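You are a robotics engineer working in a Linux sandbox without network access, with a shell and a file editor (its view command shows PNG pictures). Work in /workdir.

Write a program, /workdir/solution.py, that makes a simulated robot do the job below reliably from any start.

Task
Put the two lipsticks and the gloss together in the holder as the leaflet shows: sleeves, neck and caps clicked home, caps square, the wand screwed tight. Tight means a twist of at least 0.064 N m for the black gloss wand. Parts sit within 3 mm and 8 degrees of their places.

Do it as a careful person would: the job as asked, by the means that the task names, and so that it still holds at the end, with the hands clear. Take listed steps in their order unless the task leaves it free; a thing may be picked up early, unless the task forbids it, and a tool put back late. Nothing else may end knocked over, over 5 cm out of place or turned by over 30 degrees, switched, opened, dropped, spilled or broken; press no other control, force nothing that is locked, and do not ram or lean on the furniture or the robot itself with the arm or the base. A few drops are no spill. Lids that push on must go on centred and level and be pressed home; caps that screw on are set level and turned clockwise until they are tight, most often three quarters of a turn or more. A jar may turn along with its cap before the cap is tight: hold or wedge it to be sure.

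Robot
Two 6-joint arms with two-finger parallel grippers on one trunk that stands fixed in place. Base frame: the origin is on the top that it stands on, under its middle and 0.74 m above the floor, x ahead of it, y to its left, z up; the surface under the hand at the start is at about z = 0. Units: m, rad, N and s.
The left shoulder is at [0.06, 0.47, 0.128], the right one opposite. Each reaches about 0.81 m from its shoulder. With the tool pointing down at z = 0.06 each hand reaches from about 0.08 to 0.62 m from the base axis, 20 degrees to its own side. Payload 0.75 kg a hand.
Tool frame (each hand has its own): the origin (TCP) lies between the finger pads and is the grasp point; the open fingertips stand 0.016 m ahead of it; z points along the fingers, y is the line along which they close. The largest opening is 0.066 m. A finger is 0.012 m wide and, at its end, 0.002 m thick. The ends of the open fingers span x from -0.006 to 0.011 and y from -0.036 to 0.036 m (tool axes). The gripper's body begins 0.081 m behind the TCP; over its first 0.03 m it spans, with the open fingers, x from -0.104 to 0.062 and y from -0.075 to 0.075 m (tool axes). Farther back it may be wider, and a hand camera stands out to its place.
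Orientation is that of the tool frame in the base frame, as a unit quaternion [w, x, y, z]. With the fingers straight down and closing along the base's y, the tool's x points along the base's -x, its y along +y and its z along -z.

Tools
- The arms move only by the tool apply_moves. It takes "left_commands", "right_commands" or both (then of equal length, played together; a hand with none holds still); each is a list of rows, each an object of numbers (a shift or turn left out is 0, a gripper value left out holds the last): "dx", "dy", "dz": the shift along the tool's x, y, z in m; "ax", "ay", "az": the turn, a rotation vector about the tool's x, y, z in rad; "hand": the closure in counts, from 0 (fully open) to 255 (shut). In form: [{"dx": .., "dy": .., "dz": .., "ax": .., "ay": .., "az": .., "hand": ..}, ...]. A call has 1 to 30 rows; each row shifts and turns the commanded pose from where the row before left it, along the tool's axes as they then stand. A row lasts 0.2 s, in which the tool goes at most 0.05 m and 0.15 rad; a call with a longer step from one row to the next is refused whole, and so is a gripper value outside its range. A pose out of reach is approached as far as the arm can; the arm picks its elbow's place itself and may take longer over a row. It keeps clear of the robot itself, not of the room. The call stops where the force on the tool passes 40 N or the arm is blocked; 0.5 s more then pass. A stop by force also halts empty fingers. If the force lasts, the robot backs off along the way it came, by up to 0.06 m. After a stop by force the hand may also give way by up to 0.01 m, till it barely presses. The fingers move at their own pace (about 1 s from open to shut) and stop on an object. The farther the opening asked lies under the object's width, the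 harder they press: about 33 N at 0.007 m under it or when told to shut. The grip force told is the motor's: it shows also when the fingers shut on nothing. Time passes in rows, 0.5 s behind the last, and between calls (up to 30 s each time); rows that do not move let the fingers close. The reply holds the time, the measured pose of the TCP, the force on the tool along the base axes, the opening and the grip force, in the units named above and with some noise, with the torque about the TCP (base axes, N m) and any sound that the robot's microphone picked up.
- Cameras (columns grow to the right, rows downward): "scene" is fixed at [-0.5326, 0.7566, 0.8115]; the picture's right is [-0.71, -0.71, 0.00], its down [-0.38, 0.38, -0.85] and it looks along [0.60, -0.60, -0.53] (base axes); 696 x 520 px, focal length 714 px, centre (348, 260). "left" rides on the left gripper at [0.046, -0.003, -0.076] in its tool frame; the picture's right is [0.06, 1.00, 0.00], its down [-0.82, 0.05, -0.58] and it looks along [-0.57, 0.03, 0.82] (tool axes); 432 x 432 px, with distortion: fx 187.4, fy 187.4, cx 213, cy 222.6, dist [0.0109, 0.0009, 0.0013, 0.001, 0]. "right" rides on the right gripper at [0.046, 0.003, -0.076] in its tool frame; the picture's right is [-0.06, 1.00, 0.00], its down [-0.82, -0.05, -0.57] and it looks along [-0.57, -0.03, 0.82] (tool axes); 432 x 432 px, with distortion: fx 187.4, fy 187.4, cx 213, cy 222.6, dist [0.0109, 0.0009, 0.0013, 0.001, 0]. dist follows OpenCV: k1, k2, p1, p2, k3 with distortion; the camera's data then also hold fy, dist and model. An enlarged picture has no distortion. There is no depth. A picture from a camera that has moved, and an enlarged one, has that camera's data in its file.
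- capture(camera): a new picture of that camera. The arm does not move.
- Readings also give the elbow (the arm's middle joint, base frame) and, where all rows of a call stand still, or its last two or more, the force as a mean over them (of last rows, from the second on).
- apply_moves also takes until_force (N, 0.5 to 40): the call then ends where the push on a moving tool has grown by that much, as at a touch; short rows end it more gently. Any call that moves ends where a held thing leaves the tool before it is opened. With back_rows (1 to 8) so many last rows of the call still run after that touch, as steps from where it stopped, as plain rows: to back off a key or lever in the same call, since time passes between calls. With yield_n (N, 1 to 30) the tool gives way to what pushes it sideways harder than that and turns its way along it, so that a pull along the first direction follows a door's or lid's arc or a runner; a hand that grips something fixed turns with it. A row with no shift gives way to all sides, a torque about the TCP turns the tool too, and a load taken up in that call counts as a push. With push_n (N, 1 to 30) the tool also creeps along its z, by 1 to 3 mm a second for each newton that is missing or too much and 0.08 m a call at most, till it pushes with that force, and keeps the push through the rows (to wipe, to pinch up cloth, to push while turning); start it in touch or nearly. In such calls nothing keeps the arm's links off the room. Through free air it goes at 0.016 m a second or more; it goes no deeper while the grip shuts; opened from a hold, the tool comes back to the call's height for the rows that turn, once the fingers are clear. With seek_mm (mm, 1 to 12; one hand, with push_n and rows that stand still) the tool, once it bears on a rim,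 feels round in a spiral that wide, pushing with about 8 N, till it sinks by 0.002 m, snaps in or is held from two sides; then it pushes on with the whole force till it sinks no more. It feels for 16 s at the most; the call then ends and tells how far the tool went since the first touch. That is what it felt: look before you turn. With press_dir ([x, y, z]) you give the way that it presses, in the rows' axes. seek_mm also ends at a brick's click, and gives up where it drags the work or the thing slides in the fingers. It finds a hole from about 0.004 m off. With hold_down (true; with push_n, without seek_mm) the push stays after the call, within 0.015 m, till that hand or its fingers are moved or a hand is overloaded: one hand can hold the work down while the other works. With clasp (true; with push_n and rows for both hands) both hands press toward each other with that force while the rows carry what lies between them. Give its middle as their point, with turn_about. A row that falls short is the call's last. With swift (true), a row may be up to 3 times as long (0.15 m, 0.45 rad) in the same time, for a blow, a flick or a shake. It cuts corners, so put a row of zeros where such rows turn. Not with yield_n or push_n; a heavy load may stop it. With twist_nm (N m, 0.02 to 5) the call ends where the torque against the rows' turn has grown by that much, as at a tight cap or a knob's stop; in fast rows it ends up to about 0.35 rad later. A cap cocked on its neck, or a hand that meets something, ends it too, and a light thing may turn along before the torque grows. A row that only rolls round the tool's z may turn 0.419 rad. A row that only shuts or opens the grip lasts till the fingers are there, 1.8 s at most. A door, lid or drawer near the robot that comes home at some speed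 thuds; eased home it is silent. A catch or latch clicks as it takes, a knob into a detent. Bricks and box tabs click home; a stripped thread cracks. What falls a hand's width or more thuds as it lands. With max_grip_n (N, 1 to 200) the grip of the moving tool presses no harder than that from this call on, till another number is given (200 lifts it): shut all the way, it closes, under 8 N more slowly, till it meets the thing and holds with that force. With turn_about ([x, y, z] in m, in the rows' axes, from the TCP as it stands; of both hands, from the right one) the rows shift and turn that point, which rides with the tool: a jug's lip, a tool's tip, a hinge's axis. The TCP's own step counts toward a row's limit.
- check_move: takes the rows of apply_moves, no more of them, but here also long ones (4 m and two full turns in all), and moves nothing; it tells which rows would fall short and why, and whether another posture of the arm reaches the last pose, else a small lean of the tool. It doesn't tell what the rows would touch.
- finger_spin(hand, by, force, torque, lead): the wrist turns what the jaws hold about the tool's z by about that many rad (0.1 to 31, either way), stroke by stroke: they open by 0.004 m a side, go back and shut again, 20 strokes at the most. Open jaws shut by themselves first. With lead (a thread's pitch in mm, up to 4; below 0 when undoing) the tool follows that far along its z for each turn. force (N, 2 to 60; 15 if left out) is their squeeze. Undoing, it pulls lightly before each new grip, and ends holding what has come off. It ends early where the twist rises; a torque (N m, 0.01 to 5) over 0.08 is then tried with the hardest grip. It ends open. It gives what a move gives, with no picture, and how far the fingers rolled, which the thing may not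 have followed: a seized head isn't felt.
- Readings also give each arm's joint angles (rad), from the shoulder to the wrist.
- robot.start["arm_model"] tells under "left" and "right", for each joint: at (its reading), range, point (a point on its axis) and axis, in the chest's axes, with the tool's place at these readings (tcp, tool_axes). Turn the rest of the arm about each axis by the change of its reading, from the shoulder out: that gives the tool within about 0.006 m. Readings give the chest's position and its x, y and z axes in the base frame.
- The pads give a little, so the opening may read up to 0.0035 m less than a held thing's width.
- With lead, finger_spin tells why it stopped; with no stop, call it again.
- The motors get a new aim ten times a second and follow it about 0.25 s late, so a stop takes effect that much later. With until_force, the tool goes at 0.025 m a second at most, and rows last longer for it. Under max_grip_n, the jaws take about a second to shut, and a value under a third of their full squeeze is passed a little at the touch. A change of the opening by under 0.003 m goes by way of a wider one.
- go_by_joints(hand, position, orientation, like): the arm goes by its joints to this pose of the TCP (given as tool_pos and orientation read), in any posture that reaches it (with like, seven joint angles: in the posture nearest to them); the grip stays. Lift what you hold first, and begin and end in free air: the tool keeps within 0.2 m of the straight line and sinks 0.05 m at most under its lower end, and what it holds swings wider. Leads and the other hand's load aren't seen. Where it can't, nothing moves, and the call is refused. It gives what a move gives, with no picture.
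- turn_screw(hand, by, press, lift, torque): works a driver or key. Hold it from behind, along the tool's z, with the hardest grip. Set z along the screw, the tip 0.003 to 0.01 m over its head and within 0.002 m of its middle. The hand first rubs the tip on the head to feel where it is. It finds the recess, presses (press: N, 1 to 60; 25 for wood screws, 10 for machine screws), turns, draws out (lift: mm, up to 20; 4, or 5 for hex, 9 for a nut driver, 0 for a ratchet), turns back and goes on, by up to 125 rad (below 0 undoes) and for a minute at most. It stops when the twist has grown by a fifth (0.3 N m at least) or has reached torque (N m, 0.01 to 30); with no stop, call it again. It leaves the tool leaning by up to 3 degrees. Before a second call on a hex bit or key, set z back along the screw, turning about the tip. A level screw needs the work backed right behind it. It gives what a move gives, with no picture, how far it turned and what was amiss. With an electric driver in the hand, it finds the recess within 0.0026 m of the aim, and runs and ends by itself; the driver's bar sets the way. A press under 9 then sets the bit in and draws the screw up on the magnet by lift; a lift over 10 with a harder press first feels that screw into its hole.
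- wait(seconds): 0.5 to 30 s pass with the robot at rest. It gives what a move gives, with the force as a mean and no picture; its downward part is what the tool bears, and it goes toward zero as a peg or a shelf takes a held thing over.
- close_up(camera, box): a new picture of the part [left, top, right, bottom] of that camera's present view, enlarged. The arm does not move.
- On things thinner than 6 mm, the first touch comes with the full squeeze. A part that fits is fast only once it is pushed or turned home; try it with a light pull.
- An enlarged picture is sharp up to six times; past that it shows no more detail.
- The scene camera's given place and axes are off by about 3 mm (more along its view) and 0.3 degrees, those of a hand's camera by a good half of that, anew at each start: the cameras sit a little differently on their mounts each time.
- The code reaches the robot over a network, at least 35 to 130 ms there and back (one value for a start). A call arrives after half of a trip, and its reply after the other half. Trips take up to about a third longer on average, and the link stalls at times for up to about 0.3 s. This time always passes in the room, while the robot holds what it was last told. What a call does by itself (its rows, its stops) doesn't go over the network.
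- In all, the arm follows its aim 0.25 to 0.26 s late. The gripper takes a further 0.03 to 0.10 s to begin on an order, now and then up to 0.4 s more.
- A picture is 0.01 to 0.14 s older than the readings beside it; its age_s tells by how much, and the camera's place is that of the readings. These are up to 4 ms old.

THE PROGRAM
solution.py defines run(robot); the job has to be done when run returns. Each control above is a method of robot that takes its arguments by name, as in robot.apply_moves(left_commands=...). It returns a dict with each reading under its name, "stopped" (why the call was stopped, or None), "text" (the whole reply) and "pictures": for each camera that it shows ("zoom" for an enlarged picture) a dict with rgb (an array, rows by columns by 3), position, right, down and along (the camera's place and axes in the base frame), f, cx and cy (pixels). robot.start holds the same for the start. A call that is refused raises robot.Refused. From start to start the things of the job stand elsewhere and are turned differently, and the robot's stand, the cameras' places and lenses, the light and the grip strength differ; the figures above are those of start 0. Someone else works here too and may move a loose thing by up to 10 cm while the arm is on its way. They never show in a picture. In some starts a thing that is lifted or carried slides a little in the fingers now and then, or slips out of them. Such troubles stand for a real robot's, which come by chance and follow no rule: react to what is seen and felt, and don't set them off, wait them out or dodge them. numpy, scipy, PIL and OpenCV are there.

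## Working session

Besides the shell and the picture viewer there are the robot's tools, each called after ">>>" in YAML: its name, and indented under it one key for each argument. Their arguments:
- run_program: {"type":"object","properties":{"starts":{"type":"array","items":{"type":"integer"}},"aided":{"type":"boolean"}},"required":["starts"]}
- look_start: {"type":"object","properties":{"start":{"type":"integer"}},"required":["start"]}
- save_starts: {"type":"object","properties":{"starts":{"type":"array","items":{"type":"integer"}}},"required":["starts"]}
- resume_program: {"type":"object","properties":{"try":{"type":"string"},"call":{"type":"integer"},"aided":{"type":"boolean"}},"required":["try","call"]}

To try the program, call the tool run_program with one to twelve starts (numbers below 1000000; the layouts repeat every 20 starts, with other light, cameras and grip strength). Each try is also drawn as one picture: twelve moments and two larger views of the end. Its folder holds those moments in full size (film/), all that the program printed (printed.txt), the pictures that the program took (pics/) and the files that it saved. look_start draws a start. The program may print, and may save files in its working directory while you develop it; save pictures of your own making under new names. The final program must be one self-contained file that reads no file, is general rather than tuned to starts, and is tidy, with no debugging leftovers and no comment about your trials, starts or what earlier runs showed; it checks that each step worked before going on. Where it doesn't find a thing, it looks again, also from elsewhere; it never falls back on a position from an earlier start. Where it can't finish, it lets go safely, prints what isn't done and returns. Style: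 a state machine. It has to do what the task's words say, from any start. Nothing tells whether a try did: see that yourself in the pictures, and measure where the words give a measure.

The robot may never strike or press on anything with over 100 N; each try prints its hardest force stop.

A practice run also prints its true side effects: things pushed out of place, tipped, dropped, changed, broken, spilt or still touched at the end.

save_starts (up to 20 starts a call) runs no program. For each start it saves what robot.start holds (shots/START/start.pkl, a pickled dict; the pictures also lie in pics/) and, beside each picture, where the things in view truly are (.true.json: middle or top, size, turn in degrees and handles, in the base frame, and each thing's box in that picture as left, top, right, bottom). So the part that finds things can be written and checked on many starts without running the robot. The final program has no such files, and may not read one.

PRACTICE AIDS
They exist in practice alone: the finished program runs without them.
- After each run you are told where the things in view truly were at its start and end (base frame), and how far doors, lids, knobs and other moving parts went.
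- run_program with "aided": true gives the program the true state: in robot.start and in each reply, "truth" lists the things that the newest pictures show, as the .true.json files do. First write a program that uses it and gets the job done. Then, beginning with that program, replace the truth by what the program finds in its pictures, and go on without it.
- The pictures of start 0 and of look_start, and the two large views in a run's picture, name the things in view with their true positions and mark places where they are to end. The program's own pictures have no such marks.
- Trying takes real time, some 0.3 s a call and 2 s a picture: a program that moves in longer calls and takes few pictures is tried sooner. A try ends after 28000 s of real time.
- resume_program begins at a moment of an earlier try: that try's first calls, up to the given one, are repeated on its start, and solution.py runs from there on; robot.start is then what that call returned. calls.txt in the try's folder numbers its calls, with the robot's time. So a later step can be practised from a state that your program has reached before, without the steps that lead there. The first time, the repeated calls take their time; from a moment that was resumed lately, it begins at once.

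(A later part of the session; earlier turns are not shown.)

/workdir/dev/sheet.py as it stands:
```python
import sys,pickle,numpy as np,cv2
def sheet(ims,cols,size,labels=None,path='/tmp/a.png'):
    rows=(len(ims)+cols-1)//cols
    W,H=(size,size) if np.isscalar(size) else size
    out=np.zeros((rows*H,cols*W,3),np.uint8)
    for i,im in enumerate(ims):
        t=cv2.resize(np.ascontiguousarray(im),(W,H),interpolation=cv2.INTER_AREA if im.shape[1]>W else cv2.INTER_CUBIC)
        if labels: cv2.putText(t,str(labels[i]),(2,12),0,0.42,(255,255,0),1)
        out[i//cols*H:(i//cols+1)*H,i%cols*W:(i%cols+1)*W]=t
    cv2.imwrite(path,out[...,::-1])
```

View /tmp/a.png

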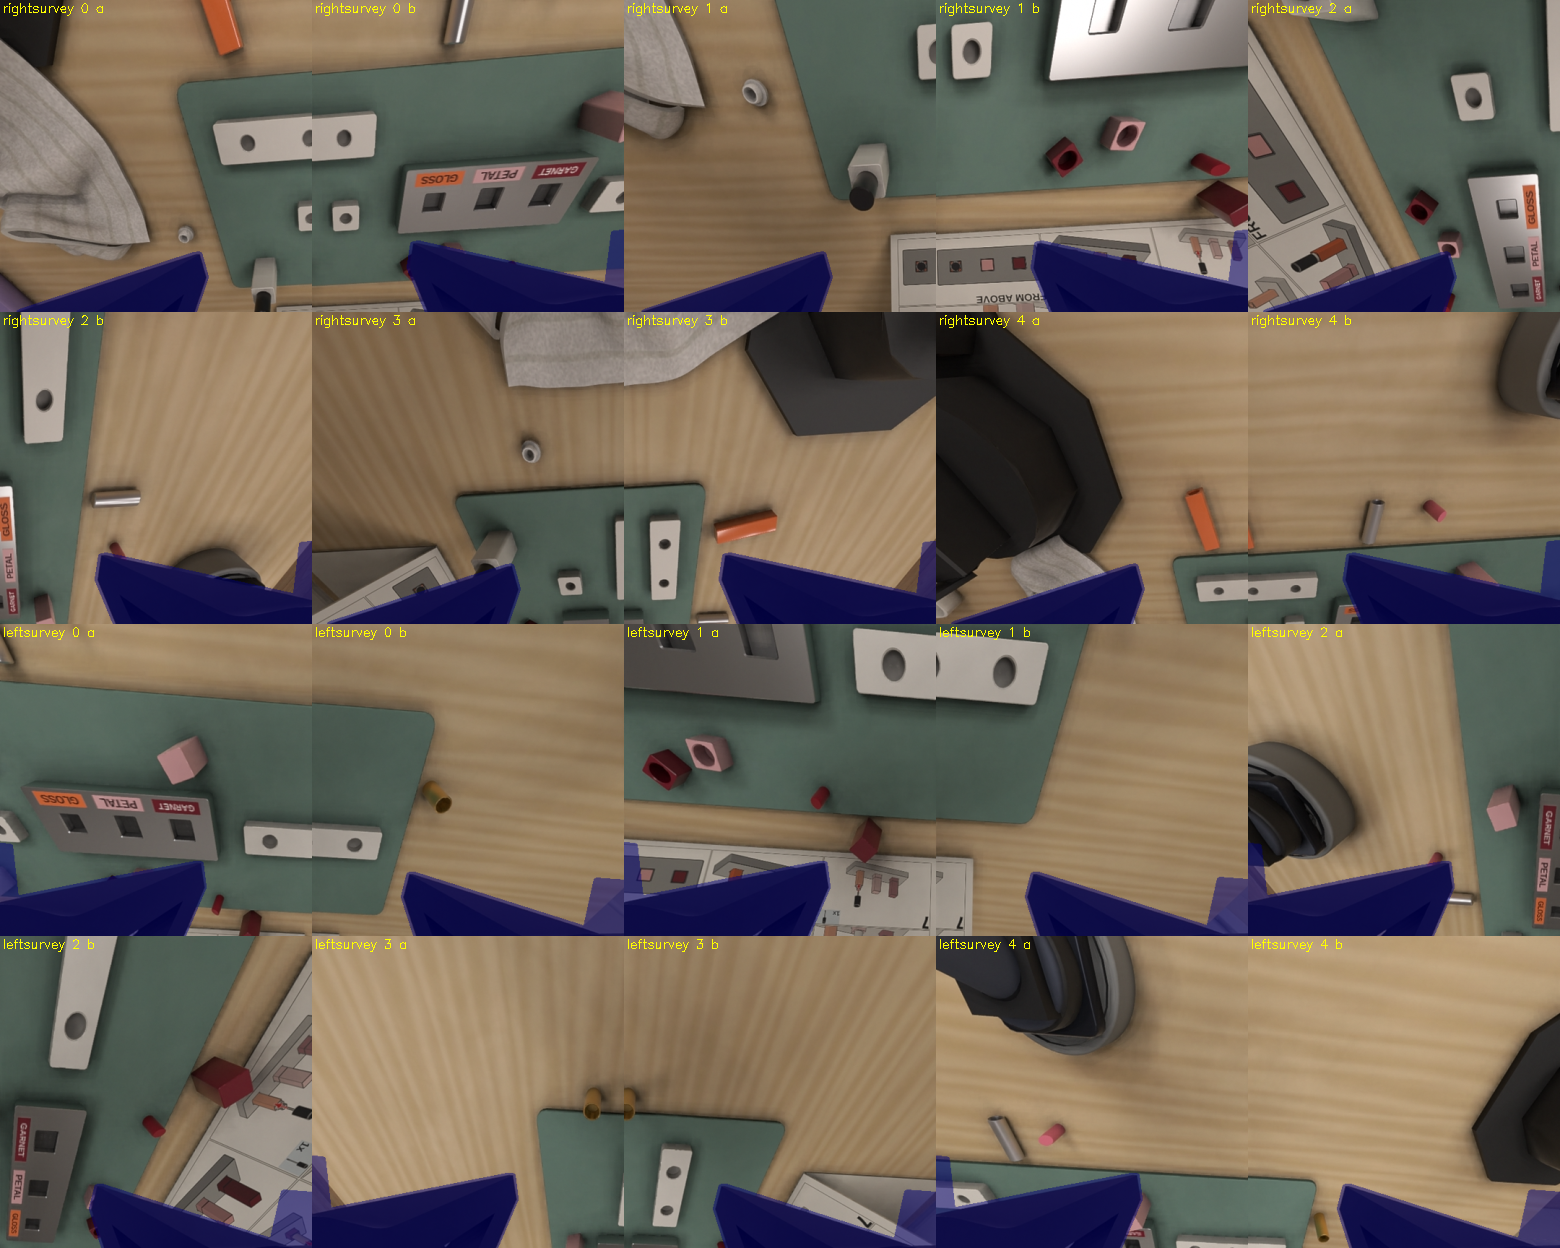

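```bash
cd /workdir; ls; ls src dev runs | head -100; wc -l src/*.py dev/*.py; cat mk.sh
```

```text
__pycache__
dev
mk.sh
pics
runs
shots
solution.py
src
start0
truth_all.txt
dev:
an1.py
an2.py
an3.py
an4.py
an5.py
base0.py
blob.py
data.py
ex1.py
ex10.py
ex2.py
ex3.py
ex4.py
ex5.py
ex6.py
ex7.py
ex8.py
ex9.py
lib.py
rect.py
sheet.py
t1.py
vis0.py
xbase.py

runs:
002_start0
003_start0
003_start15
004_start1
004_start6
005_start2
005_start28
005_start9
006_start9
007_start9
008_start9
009_start9
010_start9
011_start9
012_start9
013_start9
014_start9
015_start9
016_start9
017_start9
018_start100
018_start115
019_start200
019_start201
019_start203
019_start204
019_start205
019_start206
019_start207
019_start212
019_start214
019_start215

src:
a_geometry.py
b_shapes.py
c_vision.py
d_calibration.py
e_arm.py
  152 src/a_geometry.py
   84 src/b_shapes.py
  150 src/c_vision.py
   86 src/d_calibration.py
  131 src/e_arm.py
   12 dev/an1.py
   34 dev/an2.py
   24 dev/an3.py
   31 dev/an4.py
   38 dev/an5.py
   63 dev/base0.py
    1 dev/blob.py
   26 dev/data.py
   19 dev/ex1.py
   52 dev/ex10.py
   16 dev/ex2.py
   22 dev/ex3.py
   25 dev/ex4.py
   18 dev/ex5.py
   33 dev/ex6.py
   12 dev/ex7.py
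   15 dev/ex8.py
   24 dev/ex9.py
   12 dev/lib.py
    7 dev/rect.py
   10 dev/sheet.py
   15 dev/t1.py
  118 dev/vis0.py
  114 dev/xbase.py
 1344 total
#!/bin/bash
# mk.sh [experiment files]: builds solution.py
cd /workdir
if [ $# -eq 0 ]; then cat src/[a-z]_*.py > solution.py; else cat src/[a-y]_*.py "$@" > solution.py; fi
python3 -m py_compile solution.py && wc -l solution.py
```

```bash
cd /workdir; cat src/a_geometry.py src/b_shapes.py
```

```text
"""Puts the two lipsticks and the gloss together in their holder.

The hands' cameras calibrate both arms against the work board and find the parts by fitting
models of them to edges and colours. A state machine then takes the parts in the leaflet's order:
it looks, plans a grasp, picks, stands a part up or passes it on where needed, inserts it and
checks the result.
"""
import itertools
from dataclasses import dataclass, field

import cv2
import numpy as np
from scipy.spatial.transform import Rotation

MM = 1e-3
DEG = np.pi / 180
UP = np.array([0.0, 0.0, 1.0])


# ---------------------------------------------------------------------------- poses

def unit(v):
    return v / np.maximum(np.linalg.norm(v, axis=-1, keepdims=True), 1e-12)


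def turn(vector):
    """The rotation matrix of a rotation vector."""
    return cv2.Rodrigues(np.asarray(vector, float))[0]


def turn_vector(R):
    return Rotation.from_matrix(R).as_rotvec()


def about_z(angle):
    c, s = np.cos(angle), np.sin(angle)
    return np.array([[c, -s, 0], [s, c, 0], [0, 0, 1.0]])


def about_y(angle):
    c, s = np.cos(angle), np.sin(angle)
    return np.array([[c, 0, s], [0, 1.0, 0], [-s, 0, c]])


def pose(position=(0, 0, 0), R=None):
    T = np.eye(4)
    T[:3, 3] = position
    if R is not None:
        T[:3, :3] = R
    return T


def inverse(T):
    return pose(-T[:3, :3].T @ T[:3, 3], T[:3, :3].T)


def carry(T, points):
    return np.asarray(points) @ T[:3, :3].T + T[:3, 3]


def nudged(T, step):
    """The pose shifted and turned along its own axes by six numbers."""
    return T @ pose(step[:3], turn(step[3:6]))


def shifted(T, shift):
    return pose(T[:3, 3] + shift, T[:3, :3])


def between(A, B, share):
    swing = turn_vector(A[:3, :3].T @ B[:3, :3])
    return pose(A[:3, 3] + share * (B[:3, 3] - A[:3, 3]), A[:3, :3] @ turn(share * swing))


def flat_pose(x, y, yaw):
    return pose((x, y, 0), about_z(yaw))


def distance(A, B):
    return np.linalg.norm(A[:3, 3] - B[:3, 3])


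def angle_between(a, b):
    return np.arccos(np.clip(a @ b, -1, 1))


def wrapped(angle, period=2 * np.pi):
    return (angle + period / 2) % period - period / 2


def tool_axes(heading, tilt=0.0):
    """Fingers down, the camera looking along the heading; a tilt swings the fingers that way."""
    return about_z(heading) @ about_y(np.pi - tilt)


# ---------------------------------------------------------------------------- arm geometry

UPPER_ARM, FOREARM, HAND_LENGTH, ELBOW_CRANK = 0.3059, 0.3, 0.1998, 0.196
JOINT_LOW = np.array([-2.0, -1.6, 0.5, -2.4, 0.3, -2.9])
JOINT_HIGH = np.array([2.6, 1.15, 2.9, 2.4, 2.12, 2.9])


class Linkage:
    """Waist, shoulder, elbow, forearm roll, wrist pitch and wrist roll of one arm."""

    def __init__(self, shoulder):
        self.shoulder = np.asarray(shoulder)
        self.sense = -np.sign(shoulder[1])

    def links(self, q):
        """The elbow, the wrist, the forearm's axes and the tool's axes."""
        waist = about_z(self.sense * q[0])
        forearm = waist @ about_y(q[1] + q[2])
        elbow = self.shoulder + UPPER_ARM * (waist @ about_y(q[1] + ELBOW_CRANK))[:, 2]
        tool = forearm @ about_z(self.sense * q[3]) @ about_y(q[4]) @ about_z(self.sense * q[5])
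        return elbow, elbow + FOREARM * forearm[:, 2], forearm, tool

    def tool(self, q):
        _, wrist, _, axes = self.links(q)
        return pose(wrist + HAND_LENGTH * axes[:, 2], axes)

    def joints(self, T):
        """The joint angles for a tool pose; out of reach, those of the stretched arm."""
        wrist = T[:3, 3] - HAND_LENGTH * T[:3, 2] - self.shoulder
        span = np.linalg.norm(wrist)
        azimuth = np.arctan2(wrist[1], wrist[0])
        lean = np.arctan2(np.hypot(wrist[0], wrist[1]), wrist[2])
        excess = UPPER_ARM ** 2 - FOREARM ** 2
        upper = lean - np.arccos(min(1, (span ** 2 + excess) / (2 * UPPER_ARM * span))) - ELBOW_CRANK
        fore = lean + np.arccos(min(1, (span ** 2 - excess) / (2 * FOREARM * span)))
        M = (about_z(azimuth) @ about_y(fore)).T @ T[:3, :3]
        return np.array([self.sense * azimuth, upper, fore - upper,
                         self.sense * np.arctan2(M[1, 2], M[0, 2]), np.arccos(np.clip(M[2, 2], -1, 1)),
                         self.sense * np.arctan2(M[2, 1], -M[2, 0])])

    def torques(self, q, point, force):
        """The joint torques that a force at a point of the hand makes."""
        elbow, wrist, forearm, tool = self.links(q)
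        pitch_axis = (forearm @ about_z(self.sense * q[3]))[:, 1]
        axes = np.array([self.sense * UP, forearm[:, 1], forearm[:, 1],
                         self.sense * forearm[:, 2], pitch_axis, self.sense * tool[:, 2]])
        origins = np.array([self.shoulder, self.shoulder, elbow, wrist, wrist, wrist])
        return (np.cross(point - origins, force) * axes).sum(1)

    def weight(self, q):
        """The joint torques of the arm's own weight."""
        elbow, wrist, forearm, tool = self.links(q)
        outward = np.cross(forearm[:, 1], UP)
        load = self.torques(q, wrist + tool @ (-0.01, 0, 0.075), -8.8 * UP)
        load[1:3] += 1.0 * forearm[:, 2] @ outward
        load[1] += 11.6 * (elbow - self.shoulder) @ outward
        return load


# ---------------------------------------------------------------------------- shapes

GREEN_INSIDE, GREEN_OUTSIDE = (-1, 1, 0), (1, -1, 0)
BRIGHT_INSIDE, DARK_INSIDE, RED_INSIDE = (0.3, 0.1, 0.2), (-0.2, -0.2, -0.2), (1, -0.5, -0.5)


def rectangle_edges(x, y, z, size_x, size_y, step, corner, contrast):
    """Rows of point, tangent and contrast round a level rectangle; lengths in mm."""
    rows = []
    for nx, ny in ((1, 0), (0, 1), (-1, 0), (0, -1)):
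        half = (size_y if nx else size_x) / 2 - corner
        for s in np.linspace(-half, half, max(2, int(2 * half / step) + 1)):
            point = (x + nx * size_x / 2 - ny * s, y + ny * size_y / 2 + nx * s, z)
            rows.append([*np.multiply(point, MM), -ny, nx, 0, *contrast])
    return rows


def circle_edges(x, y, z, radius, contrast):
    return [[(x + radius * np.cos(a)) * MM, (y + radius * np.sin(a)) * MM, z * MM,
             -np.sin(a), np.cos(a), 0, *contrast] for a in np.arange(12) * np.pi / 6]


class Drawing:
    """Fixed edges with a known change of colour across them; the first rows are the bold ones."""

    def __init__(self, bold, fine=()):
        self.rows = np.array([*bold, *fine], float)
        self.bold = len(bold)

    def edges(self, eye, coarse):
        rows = self.rows[:self.bold] if coarse else self.rows
        return rows[:, :3], rows[:, 3:6], rows[:, 6:]


def block(x, y, top, size_x, size_y):
    """A box that stands on the table, as its pose and half sizes; lengths in mm."""
    return pose(np.array([x, y, top / 2]) * MM), np.array([size_x, size_y, top]) * MM / 2


BOARD_TOP, HOLDER_TOP = 8 * MM, 30 * MM
BOARD_SLAB = block(0, 0, 8, 240, 540)
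BOARD_BLOCKS = [block(0, 182, 24, 34, 116), block(-75, -182, 24, 34, 116), block(5, -152, 24, 30, 30),
                block(80, -215, 70, 28, 28)]
BOARD = Drawing(
    rectangle_edges(0, 0, 7.2, 240, 539.8, 10, 15, GREEN_INSIDE)
    + rectangle_edges(0, 182, 24, 34.1, 116, 6, 4, BRIGHT_INSIDE)
    + rectangle_edges(-75, -182, 24, 34.1, 116, 6, 4, BRIGHT_INSIDE)
    + rectangle_edges(5, -152, 24, 30.1, 30.1, 6, 4, BRIGHT_INSIDE),
    [row for x, y, radius in ((0, 153, 8.45), (0, 211, 8.45), (-75, -153, 6.6), (-75, -211, 6.6), (5, -152, 6.6))
     for row in circle_edges(x, y, 24, radius, DARK_INSIDE)])

HOLDER_ON_BOARD = np.array([-10 * MM, 0, 0])
HOLDER_BLOCK = block(0, 0, 30, 70, 184)
POCKET_PITCH = 58
HOLDER = Drawing(
    rectangle_edges(0, 0, 30, 70, 184.2, 4, 4, GREEN_OUTSIDE),
    [row for k, mouth in ((1, 24.1), (0, 24.1), (-1, 21.3))
     for row in rectangle_edges(0, k * POCKET_PITCH, 30, mouth, mouth, 5, 4, DARK_INSIDE)
     + rectangle_edges(-25, k * POCKET_PITCH, 30, 13.2, 47.4, 3, 2, RED_INSIDE)])

FINGER_TIP = np.array([3.6, 0, 16]) * MM
FULL_OPENING = 66 * MM


def finger_section(back, opening):
    """The corners of the +y finger's section, that many mm behind its tip: outer, then inner."""
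    near, far = 8.5 + 0.2 * back, -1.3 - 0.36 * back
    inner, outer = 0.1 * back, min(2.25 + 0.44 * back, 25)
    corners = np.array([[near, outer], [far, outer], [far, inner], [near, inner]])
    return np.c_[corners, np.full(4, 16 - back)] * MM + (0, opening / 2, 0)


def finger_drawing(opening):
    """The fingertips' outline as the hand's own camera sees it."""
    tip, root = finger_section(0, opening), finger_section(24, opening)
    rows = []
    for start, end, count in ((root[0], tip[0], 10), (tip[3], tip[2], 5), (tip[2], root[2], 10)):
        for share in np.linspace(0.15, 0.85, count):
            point, tangent = start + share * (end - start), unit(end - start)
            rows.append([*point, *tangent, *DARK_INSIDE])
            rows.append([*point * (1, -1, 1), *tangent * (-1, 1, -1), *DARK_INSIDE])
    return Drawing(rows)
```

```bash
cd /workdir; cat src/c_vision.py src/d_calibration.py
```

```text
# ---------------------------------------------------------------------------- pictures

class View:
    """A picture without distortion, with the pose of its camera."""

    def __init__(self, picture):
        self.focal = picture["f"]
        self.centre = np.array([picture["cx"], picture["cy"]]) - 0.5
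        self.rgb = picture["rgb"]
        if picture.get("dist") is not None:
            lens = np.array([[self.focal, 0, self.centre[0]], [0, picture["fy"], self.centre[1]], [0, 0, 1]])
            ideal = np.diag([self.focal, self.focal, 1.0])
            ideal[:2, 2] = self.centre
            self.rgb = cv2.undistort(self.rgb, lens, np.asarray(picture["dist"]), None, ideal)
        u, _, vt = np.linalg.svd(np.stack([picture["right"], picture["down"], picture["along"]], 1))
        self.pose = pose(picture["position"], u @ vt)
        self.size = np.array(self.rgb.shape[1::-1])
        self.image = cv2.GaussianBlur(self.rgb.astype(np.float32) / 128, (0, 0), 0.6)
        self.hidden = np.zeros(self.rgb.shape[:2], np.uint8)

    def pixels(self, points):
        """Where points in the camera's frame show."""
        return self.centre + self.focal * points[..., :2] / np.maximum(points[..., 2:], 1e-3)

    def project(self, points):
        return self.pixels(carry(inverse(self.pose), points))

    def ray(self, pixel):
        return self.pose[:3, :3] @ np.append((pixel - self.centre) / self.focal, 1)

    def on_level(self, pixel, height):
        ray = self.ray(pixel)
        return self.pose[:3, 3] + ray * (height - self.pose[2, 3]) / min(ray[2], -1e-3)

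    def shows(self, pixels, border=2):
        inside = ((pixels >= border) & (pixels < self.size - 1 - border)).all(-1)
        return inside & (sample(self.hidden, pixels, cv2.INTER_NEAREST) == 0)

    def hide_fingers(self, camera_in_tool, opening, margin):
        self.hidden[:] = 0
        to_camera = inverse(camera_in_tool)
        finger = np.vstack([finger_section(back, opening) for back in (0, 30, 52, 66)])
        root = np.array([[x, opening / 2 / MM + y, z] for x, z in ((33, -42), (33, -60), (-25, -70))
                         for y in (6, 60)]) * MM
        for points, mirror in itertools.product((finger, root), (1, -1)):
            seen = carry(to_camera, points * (1, mirror, 1))
            corners = np.clip(self.pixels(seen), -8000, 8000).astype(np.int32)
            cv2.fillConvexPoly(self.hidden, cv2.convexHull(corners), 1)
        width = 2 * int(margin * self.focal / 0.1 + 1.5) + 1
        self.hidden = cv2.dilate(self.hidden, cv2.getStructuringElement(cv2.MORPH_ELLIPSE, (width, width)))


def sample(image, pixels, method=cv2.INTER_LINEAR):
    """The image's values at an array of pixels."""
    flat = np.asarray(pixels, np.float32).reshape(-1, 2)
    grid = np.resize(flat, (len(flat) // 1024 + 1, 1024, 2)) if len(flat) else np.zeros((1, 1, 2), np.float32)
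    values = cv2.remap(image, grid, None, method, borderMode=cv2.BORDER_REPLICATE)
    return values.reshape(-1, *image.shape[2:])[:len(flat)].reshape(np.shape(pixels)[:-1] + image.shape[2:])


class Match:
    """The edges of a shape, each tied to the best edge in the picture within reach pixels."""

    def __init__(self, view, shape, T, reach, masked=True):
        self.view = view
        points, tangents, contrast = shape.edges(inverse(T)[:3, 3], reach > 8)
        seen = carry(T, points)
        pixels = view.pixels(seen)
        inside = (seen[:, 2] > 0.03) & ((pixels > 3) & (pixels < view.size - 4)).all(1)
        if masked:
            inside &= view.shows(pixels)
        points, tangents, contrast, pixels = points[inside], tangents[inside], contrast[inside], pixels[inside]
        along = unit(view.pixels(carry(T, points + MM * tangents)) - pixels)
        normals = np.stack([-along[:, 1], along[:, 0]], 1)
        steps = np.arange(-reach - 1, reach + 1.1, 0.5)
        line = pixels[:, None] + steps[:, None] * normals[:, None]
        profile = sum(sample(view.image, line + k * along[:, None], cv2.INTER_CUBIC) for k in (-1, 0, 1)) / 3
        strength = ((profile[:, :-4] - profile[:, 4:]) * contrast[:, None]).sum(2)
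        peaks = (strength[:, 1:-1] >= strength[:, :-2]) & (strength[:, 1:-1] > strength[:, 2:])
        if masked:
            peaks &= view.shows(line[:, 3:-3])
        merit = peaks * strength[:, 1:-1] * np.exp(-0.5 * (steps[3:-3] / (0.8 * reach)) ** 2)
        best = merit.argmax(1) + 1
        before, peak, after = (strength[np.arange(len(best)), best + k] for k in (-1, 0, 1))
        offset = steps[best + 2] + 0.25 * (before - after) / np.minimum(before - 2 * peak + after, -1e-6)
        found = (merit.max(1) > 0.02) & (peak > 0.04)
        self.expected = len(points)
        self.points, self.normals = points[found], normals[found]
        self.targets = (pixels + offset[:, None] * normals)[found]

    def misses(self, T):
        return ((self.targets - self.view.pixels(carry(T, self.points))) * self.normals).sum(1)

    def agreement(self, T):
        """The share of the expected edges that lie where the pose puts them."""
        return (np.abs(self.misses(T)) < 1.2).sum() / max(self.expected, 20)


def adjust(match, place, x, prior, reaches, noise=1.0):
    """Fits the numbers x so that the poses place(x) put the matched edges where they show.

    match(poses, reach) ties the edges to the picture; prior is the mean and information of x.
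    Returns x, its information and each match's agreement.
    """
    mean, known = prior
    for reach in reaches:
        matches = match(place(x), reach)

        def misses(y):
            return np.concatenate([m.misses(T) for m, T in zip(matches, place(y))])

        miss = misses(x)
        slopes = np.stack([miss - misses(x + 1e-5 * e) for e in np.eye(len(x))], 1) / 1e-5
        step = np.zeros(len(x))
        for scale in (0.6, 0.35, 0.25, 0.25):
            weights = (1 + ((miss - slopes @ step) / (scale * reach)) ** 2) ** -2 / (noise * reach / 3) ** 2
            information = known + slopes.T @ (slopes * weights[:, None])
            step = np.linalg.solve(information, slopes.T @ (weights * miss) + known @ (mean - x))
        x = x + step
    return x, information, [m.agreement(T) for m, T in zip(matches, place(x))]


def greenness(view):
    """1 on the board's green, -1 on other colours and 0 where it is too dark or hidden to tell."""
    red, green, blue = np.moveaxis(np.log(view.image + 0.05), 2, 0)
    lit = (view.image.max(2) > 0.42) & (view.hidden == 0)
    return (np.clip((green - red - 0.07) / 0.04, -1, 1) * lit).astype(np.float32)


def find_board(views):
    """The x, y and yaw at which the board best covers the green in the views."""
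    cell = 4 * MM
    grid = np.stack(np.meshgrid(np.arange(-0.1, 0.75, cell), np.arange(-0.6, 0.6, cell), [BOARD_TOP],
                                indexing="ij"), -1)[:, :, 0]
    evidence = np.zeros(grid.shape[:2], np.float32)
    for view in views:
        pixels = view.project(grid)
        evidence += sample(greenness(view), pixels) * view.shows(pixels)
    span = np.arange(-75, 76) * cell
    local = np.stack(np.meshgrid(span[30:-30], span, [0], indexing="ij"), -1)[:, :, 0]
    best = (-np.inf,)
    for yaw in np.arange(-20, 21, 2) * DEG:
        turned = np.abs(local @ about_z(yaw))[..., :2]
        on_board = (turned < BOARD_SLAB[1][:2]).all(-1) & (turned > HOLDER_BLOCK[1][:2]).any(-1)
        scores = cv2.matchTemplate(evidence, on_board.astype(np.float32), cv2.TM_CCORR)
        _, score, _, (column, row) = cv2.minMaxLoc(scores)
        best = max(best, (score, *grid[row + 45, column + 75, :2], yaw))
    return np.array(best[1:])


# ---------------------------------------------------------------------------- calibration

ARM_DOUBT = np.r_[np.array([1.2, 0.6, 0.8, 2.2, 1.5, 2.2]) * DEG,  # joint offsets
                  np.array([0.08, 0.3, 0.8, 0.8]) * DEG,  # bending per N m, shoulder to wrist
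                  [1.6 * MM] * 3, [0.2 * DEG] * 3]  # the camera's seat
VIEW_DOUBT = np.r_[[0.35 * MM] * 3, [0.07 * DEG] * 3]
USUAL_LOAD = np.array([6.0, 3.6, 0, 0])


class Calibration:
    """A running estimate of the board's and the holder's places and of both arms' errors."""

    BOARD, HOLDER = np.arange(3), np.arange(3, 6)
    ARMS = {"left": np.arange(6, 22), "right": np.arange(22, 38)}

    def __init__(self):
        self.x = np.zeros(38)
        self.covariance = np.diag(np.r_[np.ones(6), ARM_DOUBT, ARM_DOUBT] ** 2)

    @property
    def board(self):
        return flat_pose(*self.x[self.BOARD])

    @property
    def holder(self):
        return flat_pose(*self.x[self.HOLDER])

    def errors(self, arm):
        return self.x[self.ARMS[arm.name]]

    def place_board(self, place):
        """Starts anew from a rough place of the board, with the holder on it."""
        self.x[self.BOARD] = place
        self.x[self.HOLDER] = *carry(self.board, HOLDER_ON_BOARD)[:2], place[2]
        self.covariance[:6] = self.covariance[:, :6] = 0
        self.loosen(10 * MM)

    def loosen(self, shift):
        """Allows for a move of the board by about that much."""
        doubt = np.diag([shift, shift, shift / 0.25]) ** 2
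        self.covariance[:6, :6] += np.kron([[1, 1], [1, 1.001]], doubt)

    @staticmethod
    def true_tool(arm, q, errors):
        bending = np.r_[0, errors[6:10] * (arm.linkage.weight(q)[1:5] - USUAL_LOAD), 0]
        return arm.linkage.tool(q + errors[:6] + bending)

    def update(self, arm, view, q):
        """Learns from a picture taken at the joint readings q and sets the view's pose.

        Returns how well the board's and the holder's edges agree with the picture.
        """
        used = np.r_[self.BOARD, self.HOLDER, self.ARMS[arm.name]]
        mean = np.r_[self.x[used], np.zeros(6)]
        doubt = self.covariance[np.ix_(used, used)]
        known = np.diag(np.r_[np.zeros(len(used)), VIEW_DOUBT ** -2])
        known[:-6, :-6] = np.linalg.inv(doubt)
        shapes = (BOARD, HOLDER, finger_drawing(arm.opening))

        def camera(x):
            return nudged(self.true_tool(arm, q, x[6:22]) @ nudged(arm.mount, x[16:22]), x[22:])

        def place(x):
            seen = inverse(camera(x))
            return seen @ flat_pose(*x[:3]), seen @ flat_pose(*x[3:6]), inverse(nudged(arm.mount, x[16:22]))

        def match(poses, reach):
            return [Match(view, BOARD, poses[0], reach), Match(view, HOLDER, poses[1], reach),
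                    Match(view, shapes[2], poses[2], min(reach, 8), masked=False)]

        def middle(x):
            return view.pixels(carry(place(x)[1], HOLDER_TOP * UP))

        slopes = np.stack([middle(mean + 1e-5 * e) - middle(mean) for e in np.eye(len(mean))], 1) / 1e-5
        spread = np.sqrt(np.trace(slopes @ np.linalg.solve(known, slopes.T)))
        reaches = [r for r in (30, 24, 18, 14, 10) if r < 3 * spread] + [7, 5, 4, 3, 3]
        view.hide_fingers(nudged(arm.mount, mean[16:22]), arm.opening, 2.5 * MM)
        x, information, agreement = adjust(match, place, mean, (mean, known), reaches)
        view.pose = camera(x)
        gain = self.covariance[:, used] @ known[:-6, :-6]
        self.x = self.x + gain @ (x - mean)[:-6]
        self.covariance -= gain @ (doubt - np.linalg.inv(information)[:-6, :-6]) @ gain.T
        view.hide_fingers(nudged(arm.mount, x[16:22]), arm.opening, 0.5 * MM)
        return agreement
```

```bash
cd /workdir; cat src/e_arm.py; cat dev/lib.py dev/data.py
```

```text
# ---------------------------------------------------------------------------- arms

SAG = np.array([0, 0.19, 0.12, 0.4, 0, 0]) * DEG  # per N m of the arm's weight
FRICTION = np.array([0.13, 0.4, 0.24, 0.08, 0.1, 0.12]) * DEG
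LOAD_FRICTION = np.array([0, 0.07, 0, 0, 0, 0]) * DEG  # per N m
STIFFNESS = np.array([55, 265, 227, 10.4, 37, 10.4])  # N m per rad
FINE = np.array([0.05, 0.06, 0.06, 0.15, 0.15, 0.25]) * DEG
STILL = {"dx": 0.0}


class Arm:
    """One arm, steered in true poses, with its joints' sag and friction allowed for."""

    def __init__(self, robot, name, calibration):
        self.robot, self.name, self.calibration = robot, name, calibration
        model = robot.start["arm_model"][name]
        chest = np.array(robot.start["chest position"])
        self.linkage = Linkage(np.round(chest, 3) + model["point"][1])
        u, _, vt = np.linalg.svd(np.array(model["tool_axes"]).T)
        tool = pose(chest + model["tcp"], u @ vt)
        self.mount = inverse(tool) @ View(robot.start["pictures"][name]).pose
        self.read(robot.start)
        self.aim = self.q.copy()

    def read(self, reply):
        w, *xyz = reply[f"{self.name}_orientation"]
        self.q = self.linkage.joints(pose(reply[f"{self.name}_tool_pos"], Rotation.from_quat([*xyz, w]).as_matrix()))
        self.opening = reply[f"{self.name}_width"]
        self.reply = reply

    def tool_at(self, q):
        return self.calibration.true_tool(self, q, self.calibration.errors(self))

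    @property
    def tool(self):
        return self.tool_at(self.q)

    @property
    def camera_in_tool(self):
        return nudged(self.mount, self.calibration.errors(self)[10:])

    def joints(self, T):
        """The readings at which the tool truly has that pose."""
        errors = self.calibration.errors(self)
        q = self.linkage.joints(T) - errors[:6]
        q[1:5] -= errors[6:10] * (self.linkage.weight(q)[1:5] - USUAL_LOAD)
        return q

    def rest_band(self, q):
        """The middle and half width of the range, off their aim, in which the joints come to rest."""
        load = self.linkage.weight(q)
        return SAG * load, FRICTION + LOAD_FRICTION * np.abs(load)

    def rows_to(self, aim):
        """The rows that take the commanded pose to that of these joint angles."""
        count = int(np.abs(aim - self.aim).max() / 0.14)
        while True:
            count += 1
            poses = [self.linkage.tool(q) for q in np.linspace(self.aim, aim, count + 1)]
            steps = [inverse(A) @ B for A, B in itertools.pairwise(poses)]
            steps = np.array([[*step[:3, 3], *turn_vector(step[:3, :3])] for step in steps])
            if (np.linalg.norm(steps.reshape(-1, 2, 3), axis=2) < (0.049, 0.148)).all():
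                break
        self.aim = aim
        return [dict(zip(("dx", "dy", "dz", "ax", "ay", "az"), step)) for step in steps.tolist()]

    def send(self, rows, **options):
        for k in range(0, len(rows), 30):
            self.read(self.robot.apply_moves(**{f"{self.name}_commands": rows[k:k + 30]}, **options))
            if self.reply["stopped"]:
                self.aim = self.q.copy()
                return False
        return True

    def follow(self, path, free=True, **options):
        """Runs through a list of joint readings; in free air it learns from where it ends."""
        rows, last, expected = [], self.q, self.q
        for q in path:
            sag, friction = self.rest_band(q)
            aim = q - sag + friction * np.clip((q - last) / (2 * FINE), -1, 1)
            expected = np.clip(expected, aim + sag - friction, aim + sag + friction)
            rows += self.rows_to(aim)
            last = q
        finished = self.send(rows, **options)
        if free and finished:
            self.aim = self.aim + 0.8 * (self.q - expected)
        return finished

    def line(self, goal, step=0.025):
        """The joint readings along a straight line to a pose, easing in and out."""
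        start = self.tool
        swing = np.linalg.norm(turn_vector(start[:3, :3].T @ goal[:3, :3]))
        count = int(1.5 * max(distance(start, goal) / step, swing / 0.12)) + 1
        shares = (1 - np.cos(np.linspace(0, np.pi, count + 1)[1:])) / 2
        return [self.joints(between(start, goal, share)) for share in shares]

    def settle(self, goal, tolerance, tries=8):
        """Corrects the pose in free air till the fingertips are that near to the goal."""
        q = self.joints(goal)
        for _ in range(tries):
            miss = inverse(goal) @ self.tool
            if (np.linalg.norm(carry(miss, FINGER_TIP) - FINGER_TIP) < tolerance
                    and np.linalg.norm(turn_vector(miss[:3, :3])) < tolerance / 0.06):
                return True
            self.follow([q])
        return False

    def press(self, point, force):
        """Adds a downward force at a point of the hand, without shifting the hand sideways."""
        return self.send(self.rows_to(self.aim + self.linkage.torques(self.q, point, -force * UP) / STIFFNESS))

    def rest(self):
        """Takes the drive off the joints, so that they do not creep on."""
        self.follow([self.q], free=False)

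    def set_opening(self, opening, **options):
        closure = int(round(255 * np.clip(1 - opening / FULL_OPENING, 0, 1)))
        self.send([{"hand": closure}], **options)

    def photograph(self, box=(0, 0, 432, 432)):
        """A view from the hand's camera, placed by the board where that shows."""
        view = View(self.robot.close_up(camera=self.name, box=[int(b) for b in box])["pictures"]["zoom"])
        return self.place_view(view)

    def place_view(self, view):
        q = self.linkage.joints(view.pose @ inverse(self.mount))
        view.agreement = self.calibration.update(self, view, q)
        view.tool = view.pose @ inverse(self.camera_in_tool)
        return view
import glob,pickle,sys,time
for f in sorted(glob.glob('/workdir/src/[a-y]_*.py')): exec(compile(open(f).read(),f,'exec'))
from sheet import sheet
np.set_printoptions(precision=3,suppress=True,linewidth=200)
class FakeRobot:
    def __init__(s,start): s.start=start
def dots(view,shape,T,im=None,col=(255,255,0),scale=2):
    if im is None: im=cv2.resize(view.rgb,None,fx=scale,fy=scale,interpolation=cv2.INTER_CUBIC)
    P=shape.edges(inverse(T)[:3,3],False)[0]; Q=carry(T,P)
    for u in view.pixels(Q[Q[:,2]>0.02]):
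        if abs(u).max()<2000: cv2.circle(im,tuple(((u+.5)*scale-.5).round().astype(int)),1,col,-1)
    return im
from lib import *
def load(path, verbose=False):
    """replays the calibration; returns cal, arms, survey views, close views, truth (calibrated frame)"""
    D=pickle.load(open(path,'rb')); st=D['start']
    cal=Calibration(); arms={h:Arm(FakeRobot(st),h,cal) for h in('left','right')}
    views=[View(st['pictures'][c]) for c in('left','right','scene')]
    for a,v in zip(arms.values(),views): v.hide_fingers(a.mount,a.opening,3*MM)
    cal.place_board(find_board(views))
    for a,v in zip(arms.values(),views): a.place_view(v)
    survey,close=[],[]
    for l in D['log']:
        if l['tag']=='scene': continue
        v=View(dict(l['pic'],rgb=cv2.imdecode(l['pic']['rgb'],1))); v.tag=l['tag']; a=arms[l['arm']]; a.opening=l['opening']; v.arm=l['arm']
        a.place_view(v); v.board=cal.board
        (survey if 'survey' in v.tag else close).append(v)
        if verbose: print(l['arm'],v.tag,np.array(v.agreement),cal.x[:3]*1000)
    for v in survey+close: v.pose=cal.board@inverse(v.board)@v.pose
    T={k:dict(t) for k,t in D['truth'].items()}
    b=T['green work board']; M=cal.board@inverse(flat_pose(*b['centre'][:2],(b['yaw']+90)*DEG))
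    for t in T.values(): t['centre']=carry(M,t['centre'])
    return cal,arms,survey,close,T
def crop(v,p,half,size=160):
    u=v.project(np.array(p)); d=np.linalg.norm(v.pose[:3,3]-p); r=half*v.focal/carry(inverse(v.pose),p)[2]
    A=np.array([[2*r/size,0,u[0]-r],[0,2*r/size,u[1]-r]])
    return cv2.warpAffine(v.rgb,A,(size,size),flags=cv2.INTER_CUBIC|cv2.WARP_INVERSE_MAP)
PATHS=sorted(glob.glob('/workdir/runs/0[12]*_start2[0-9][0-9]/data.pkl'))
```

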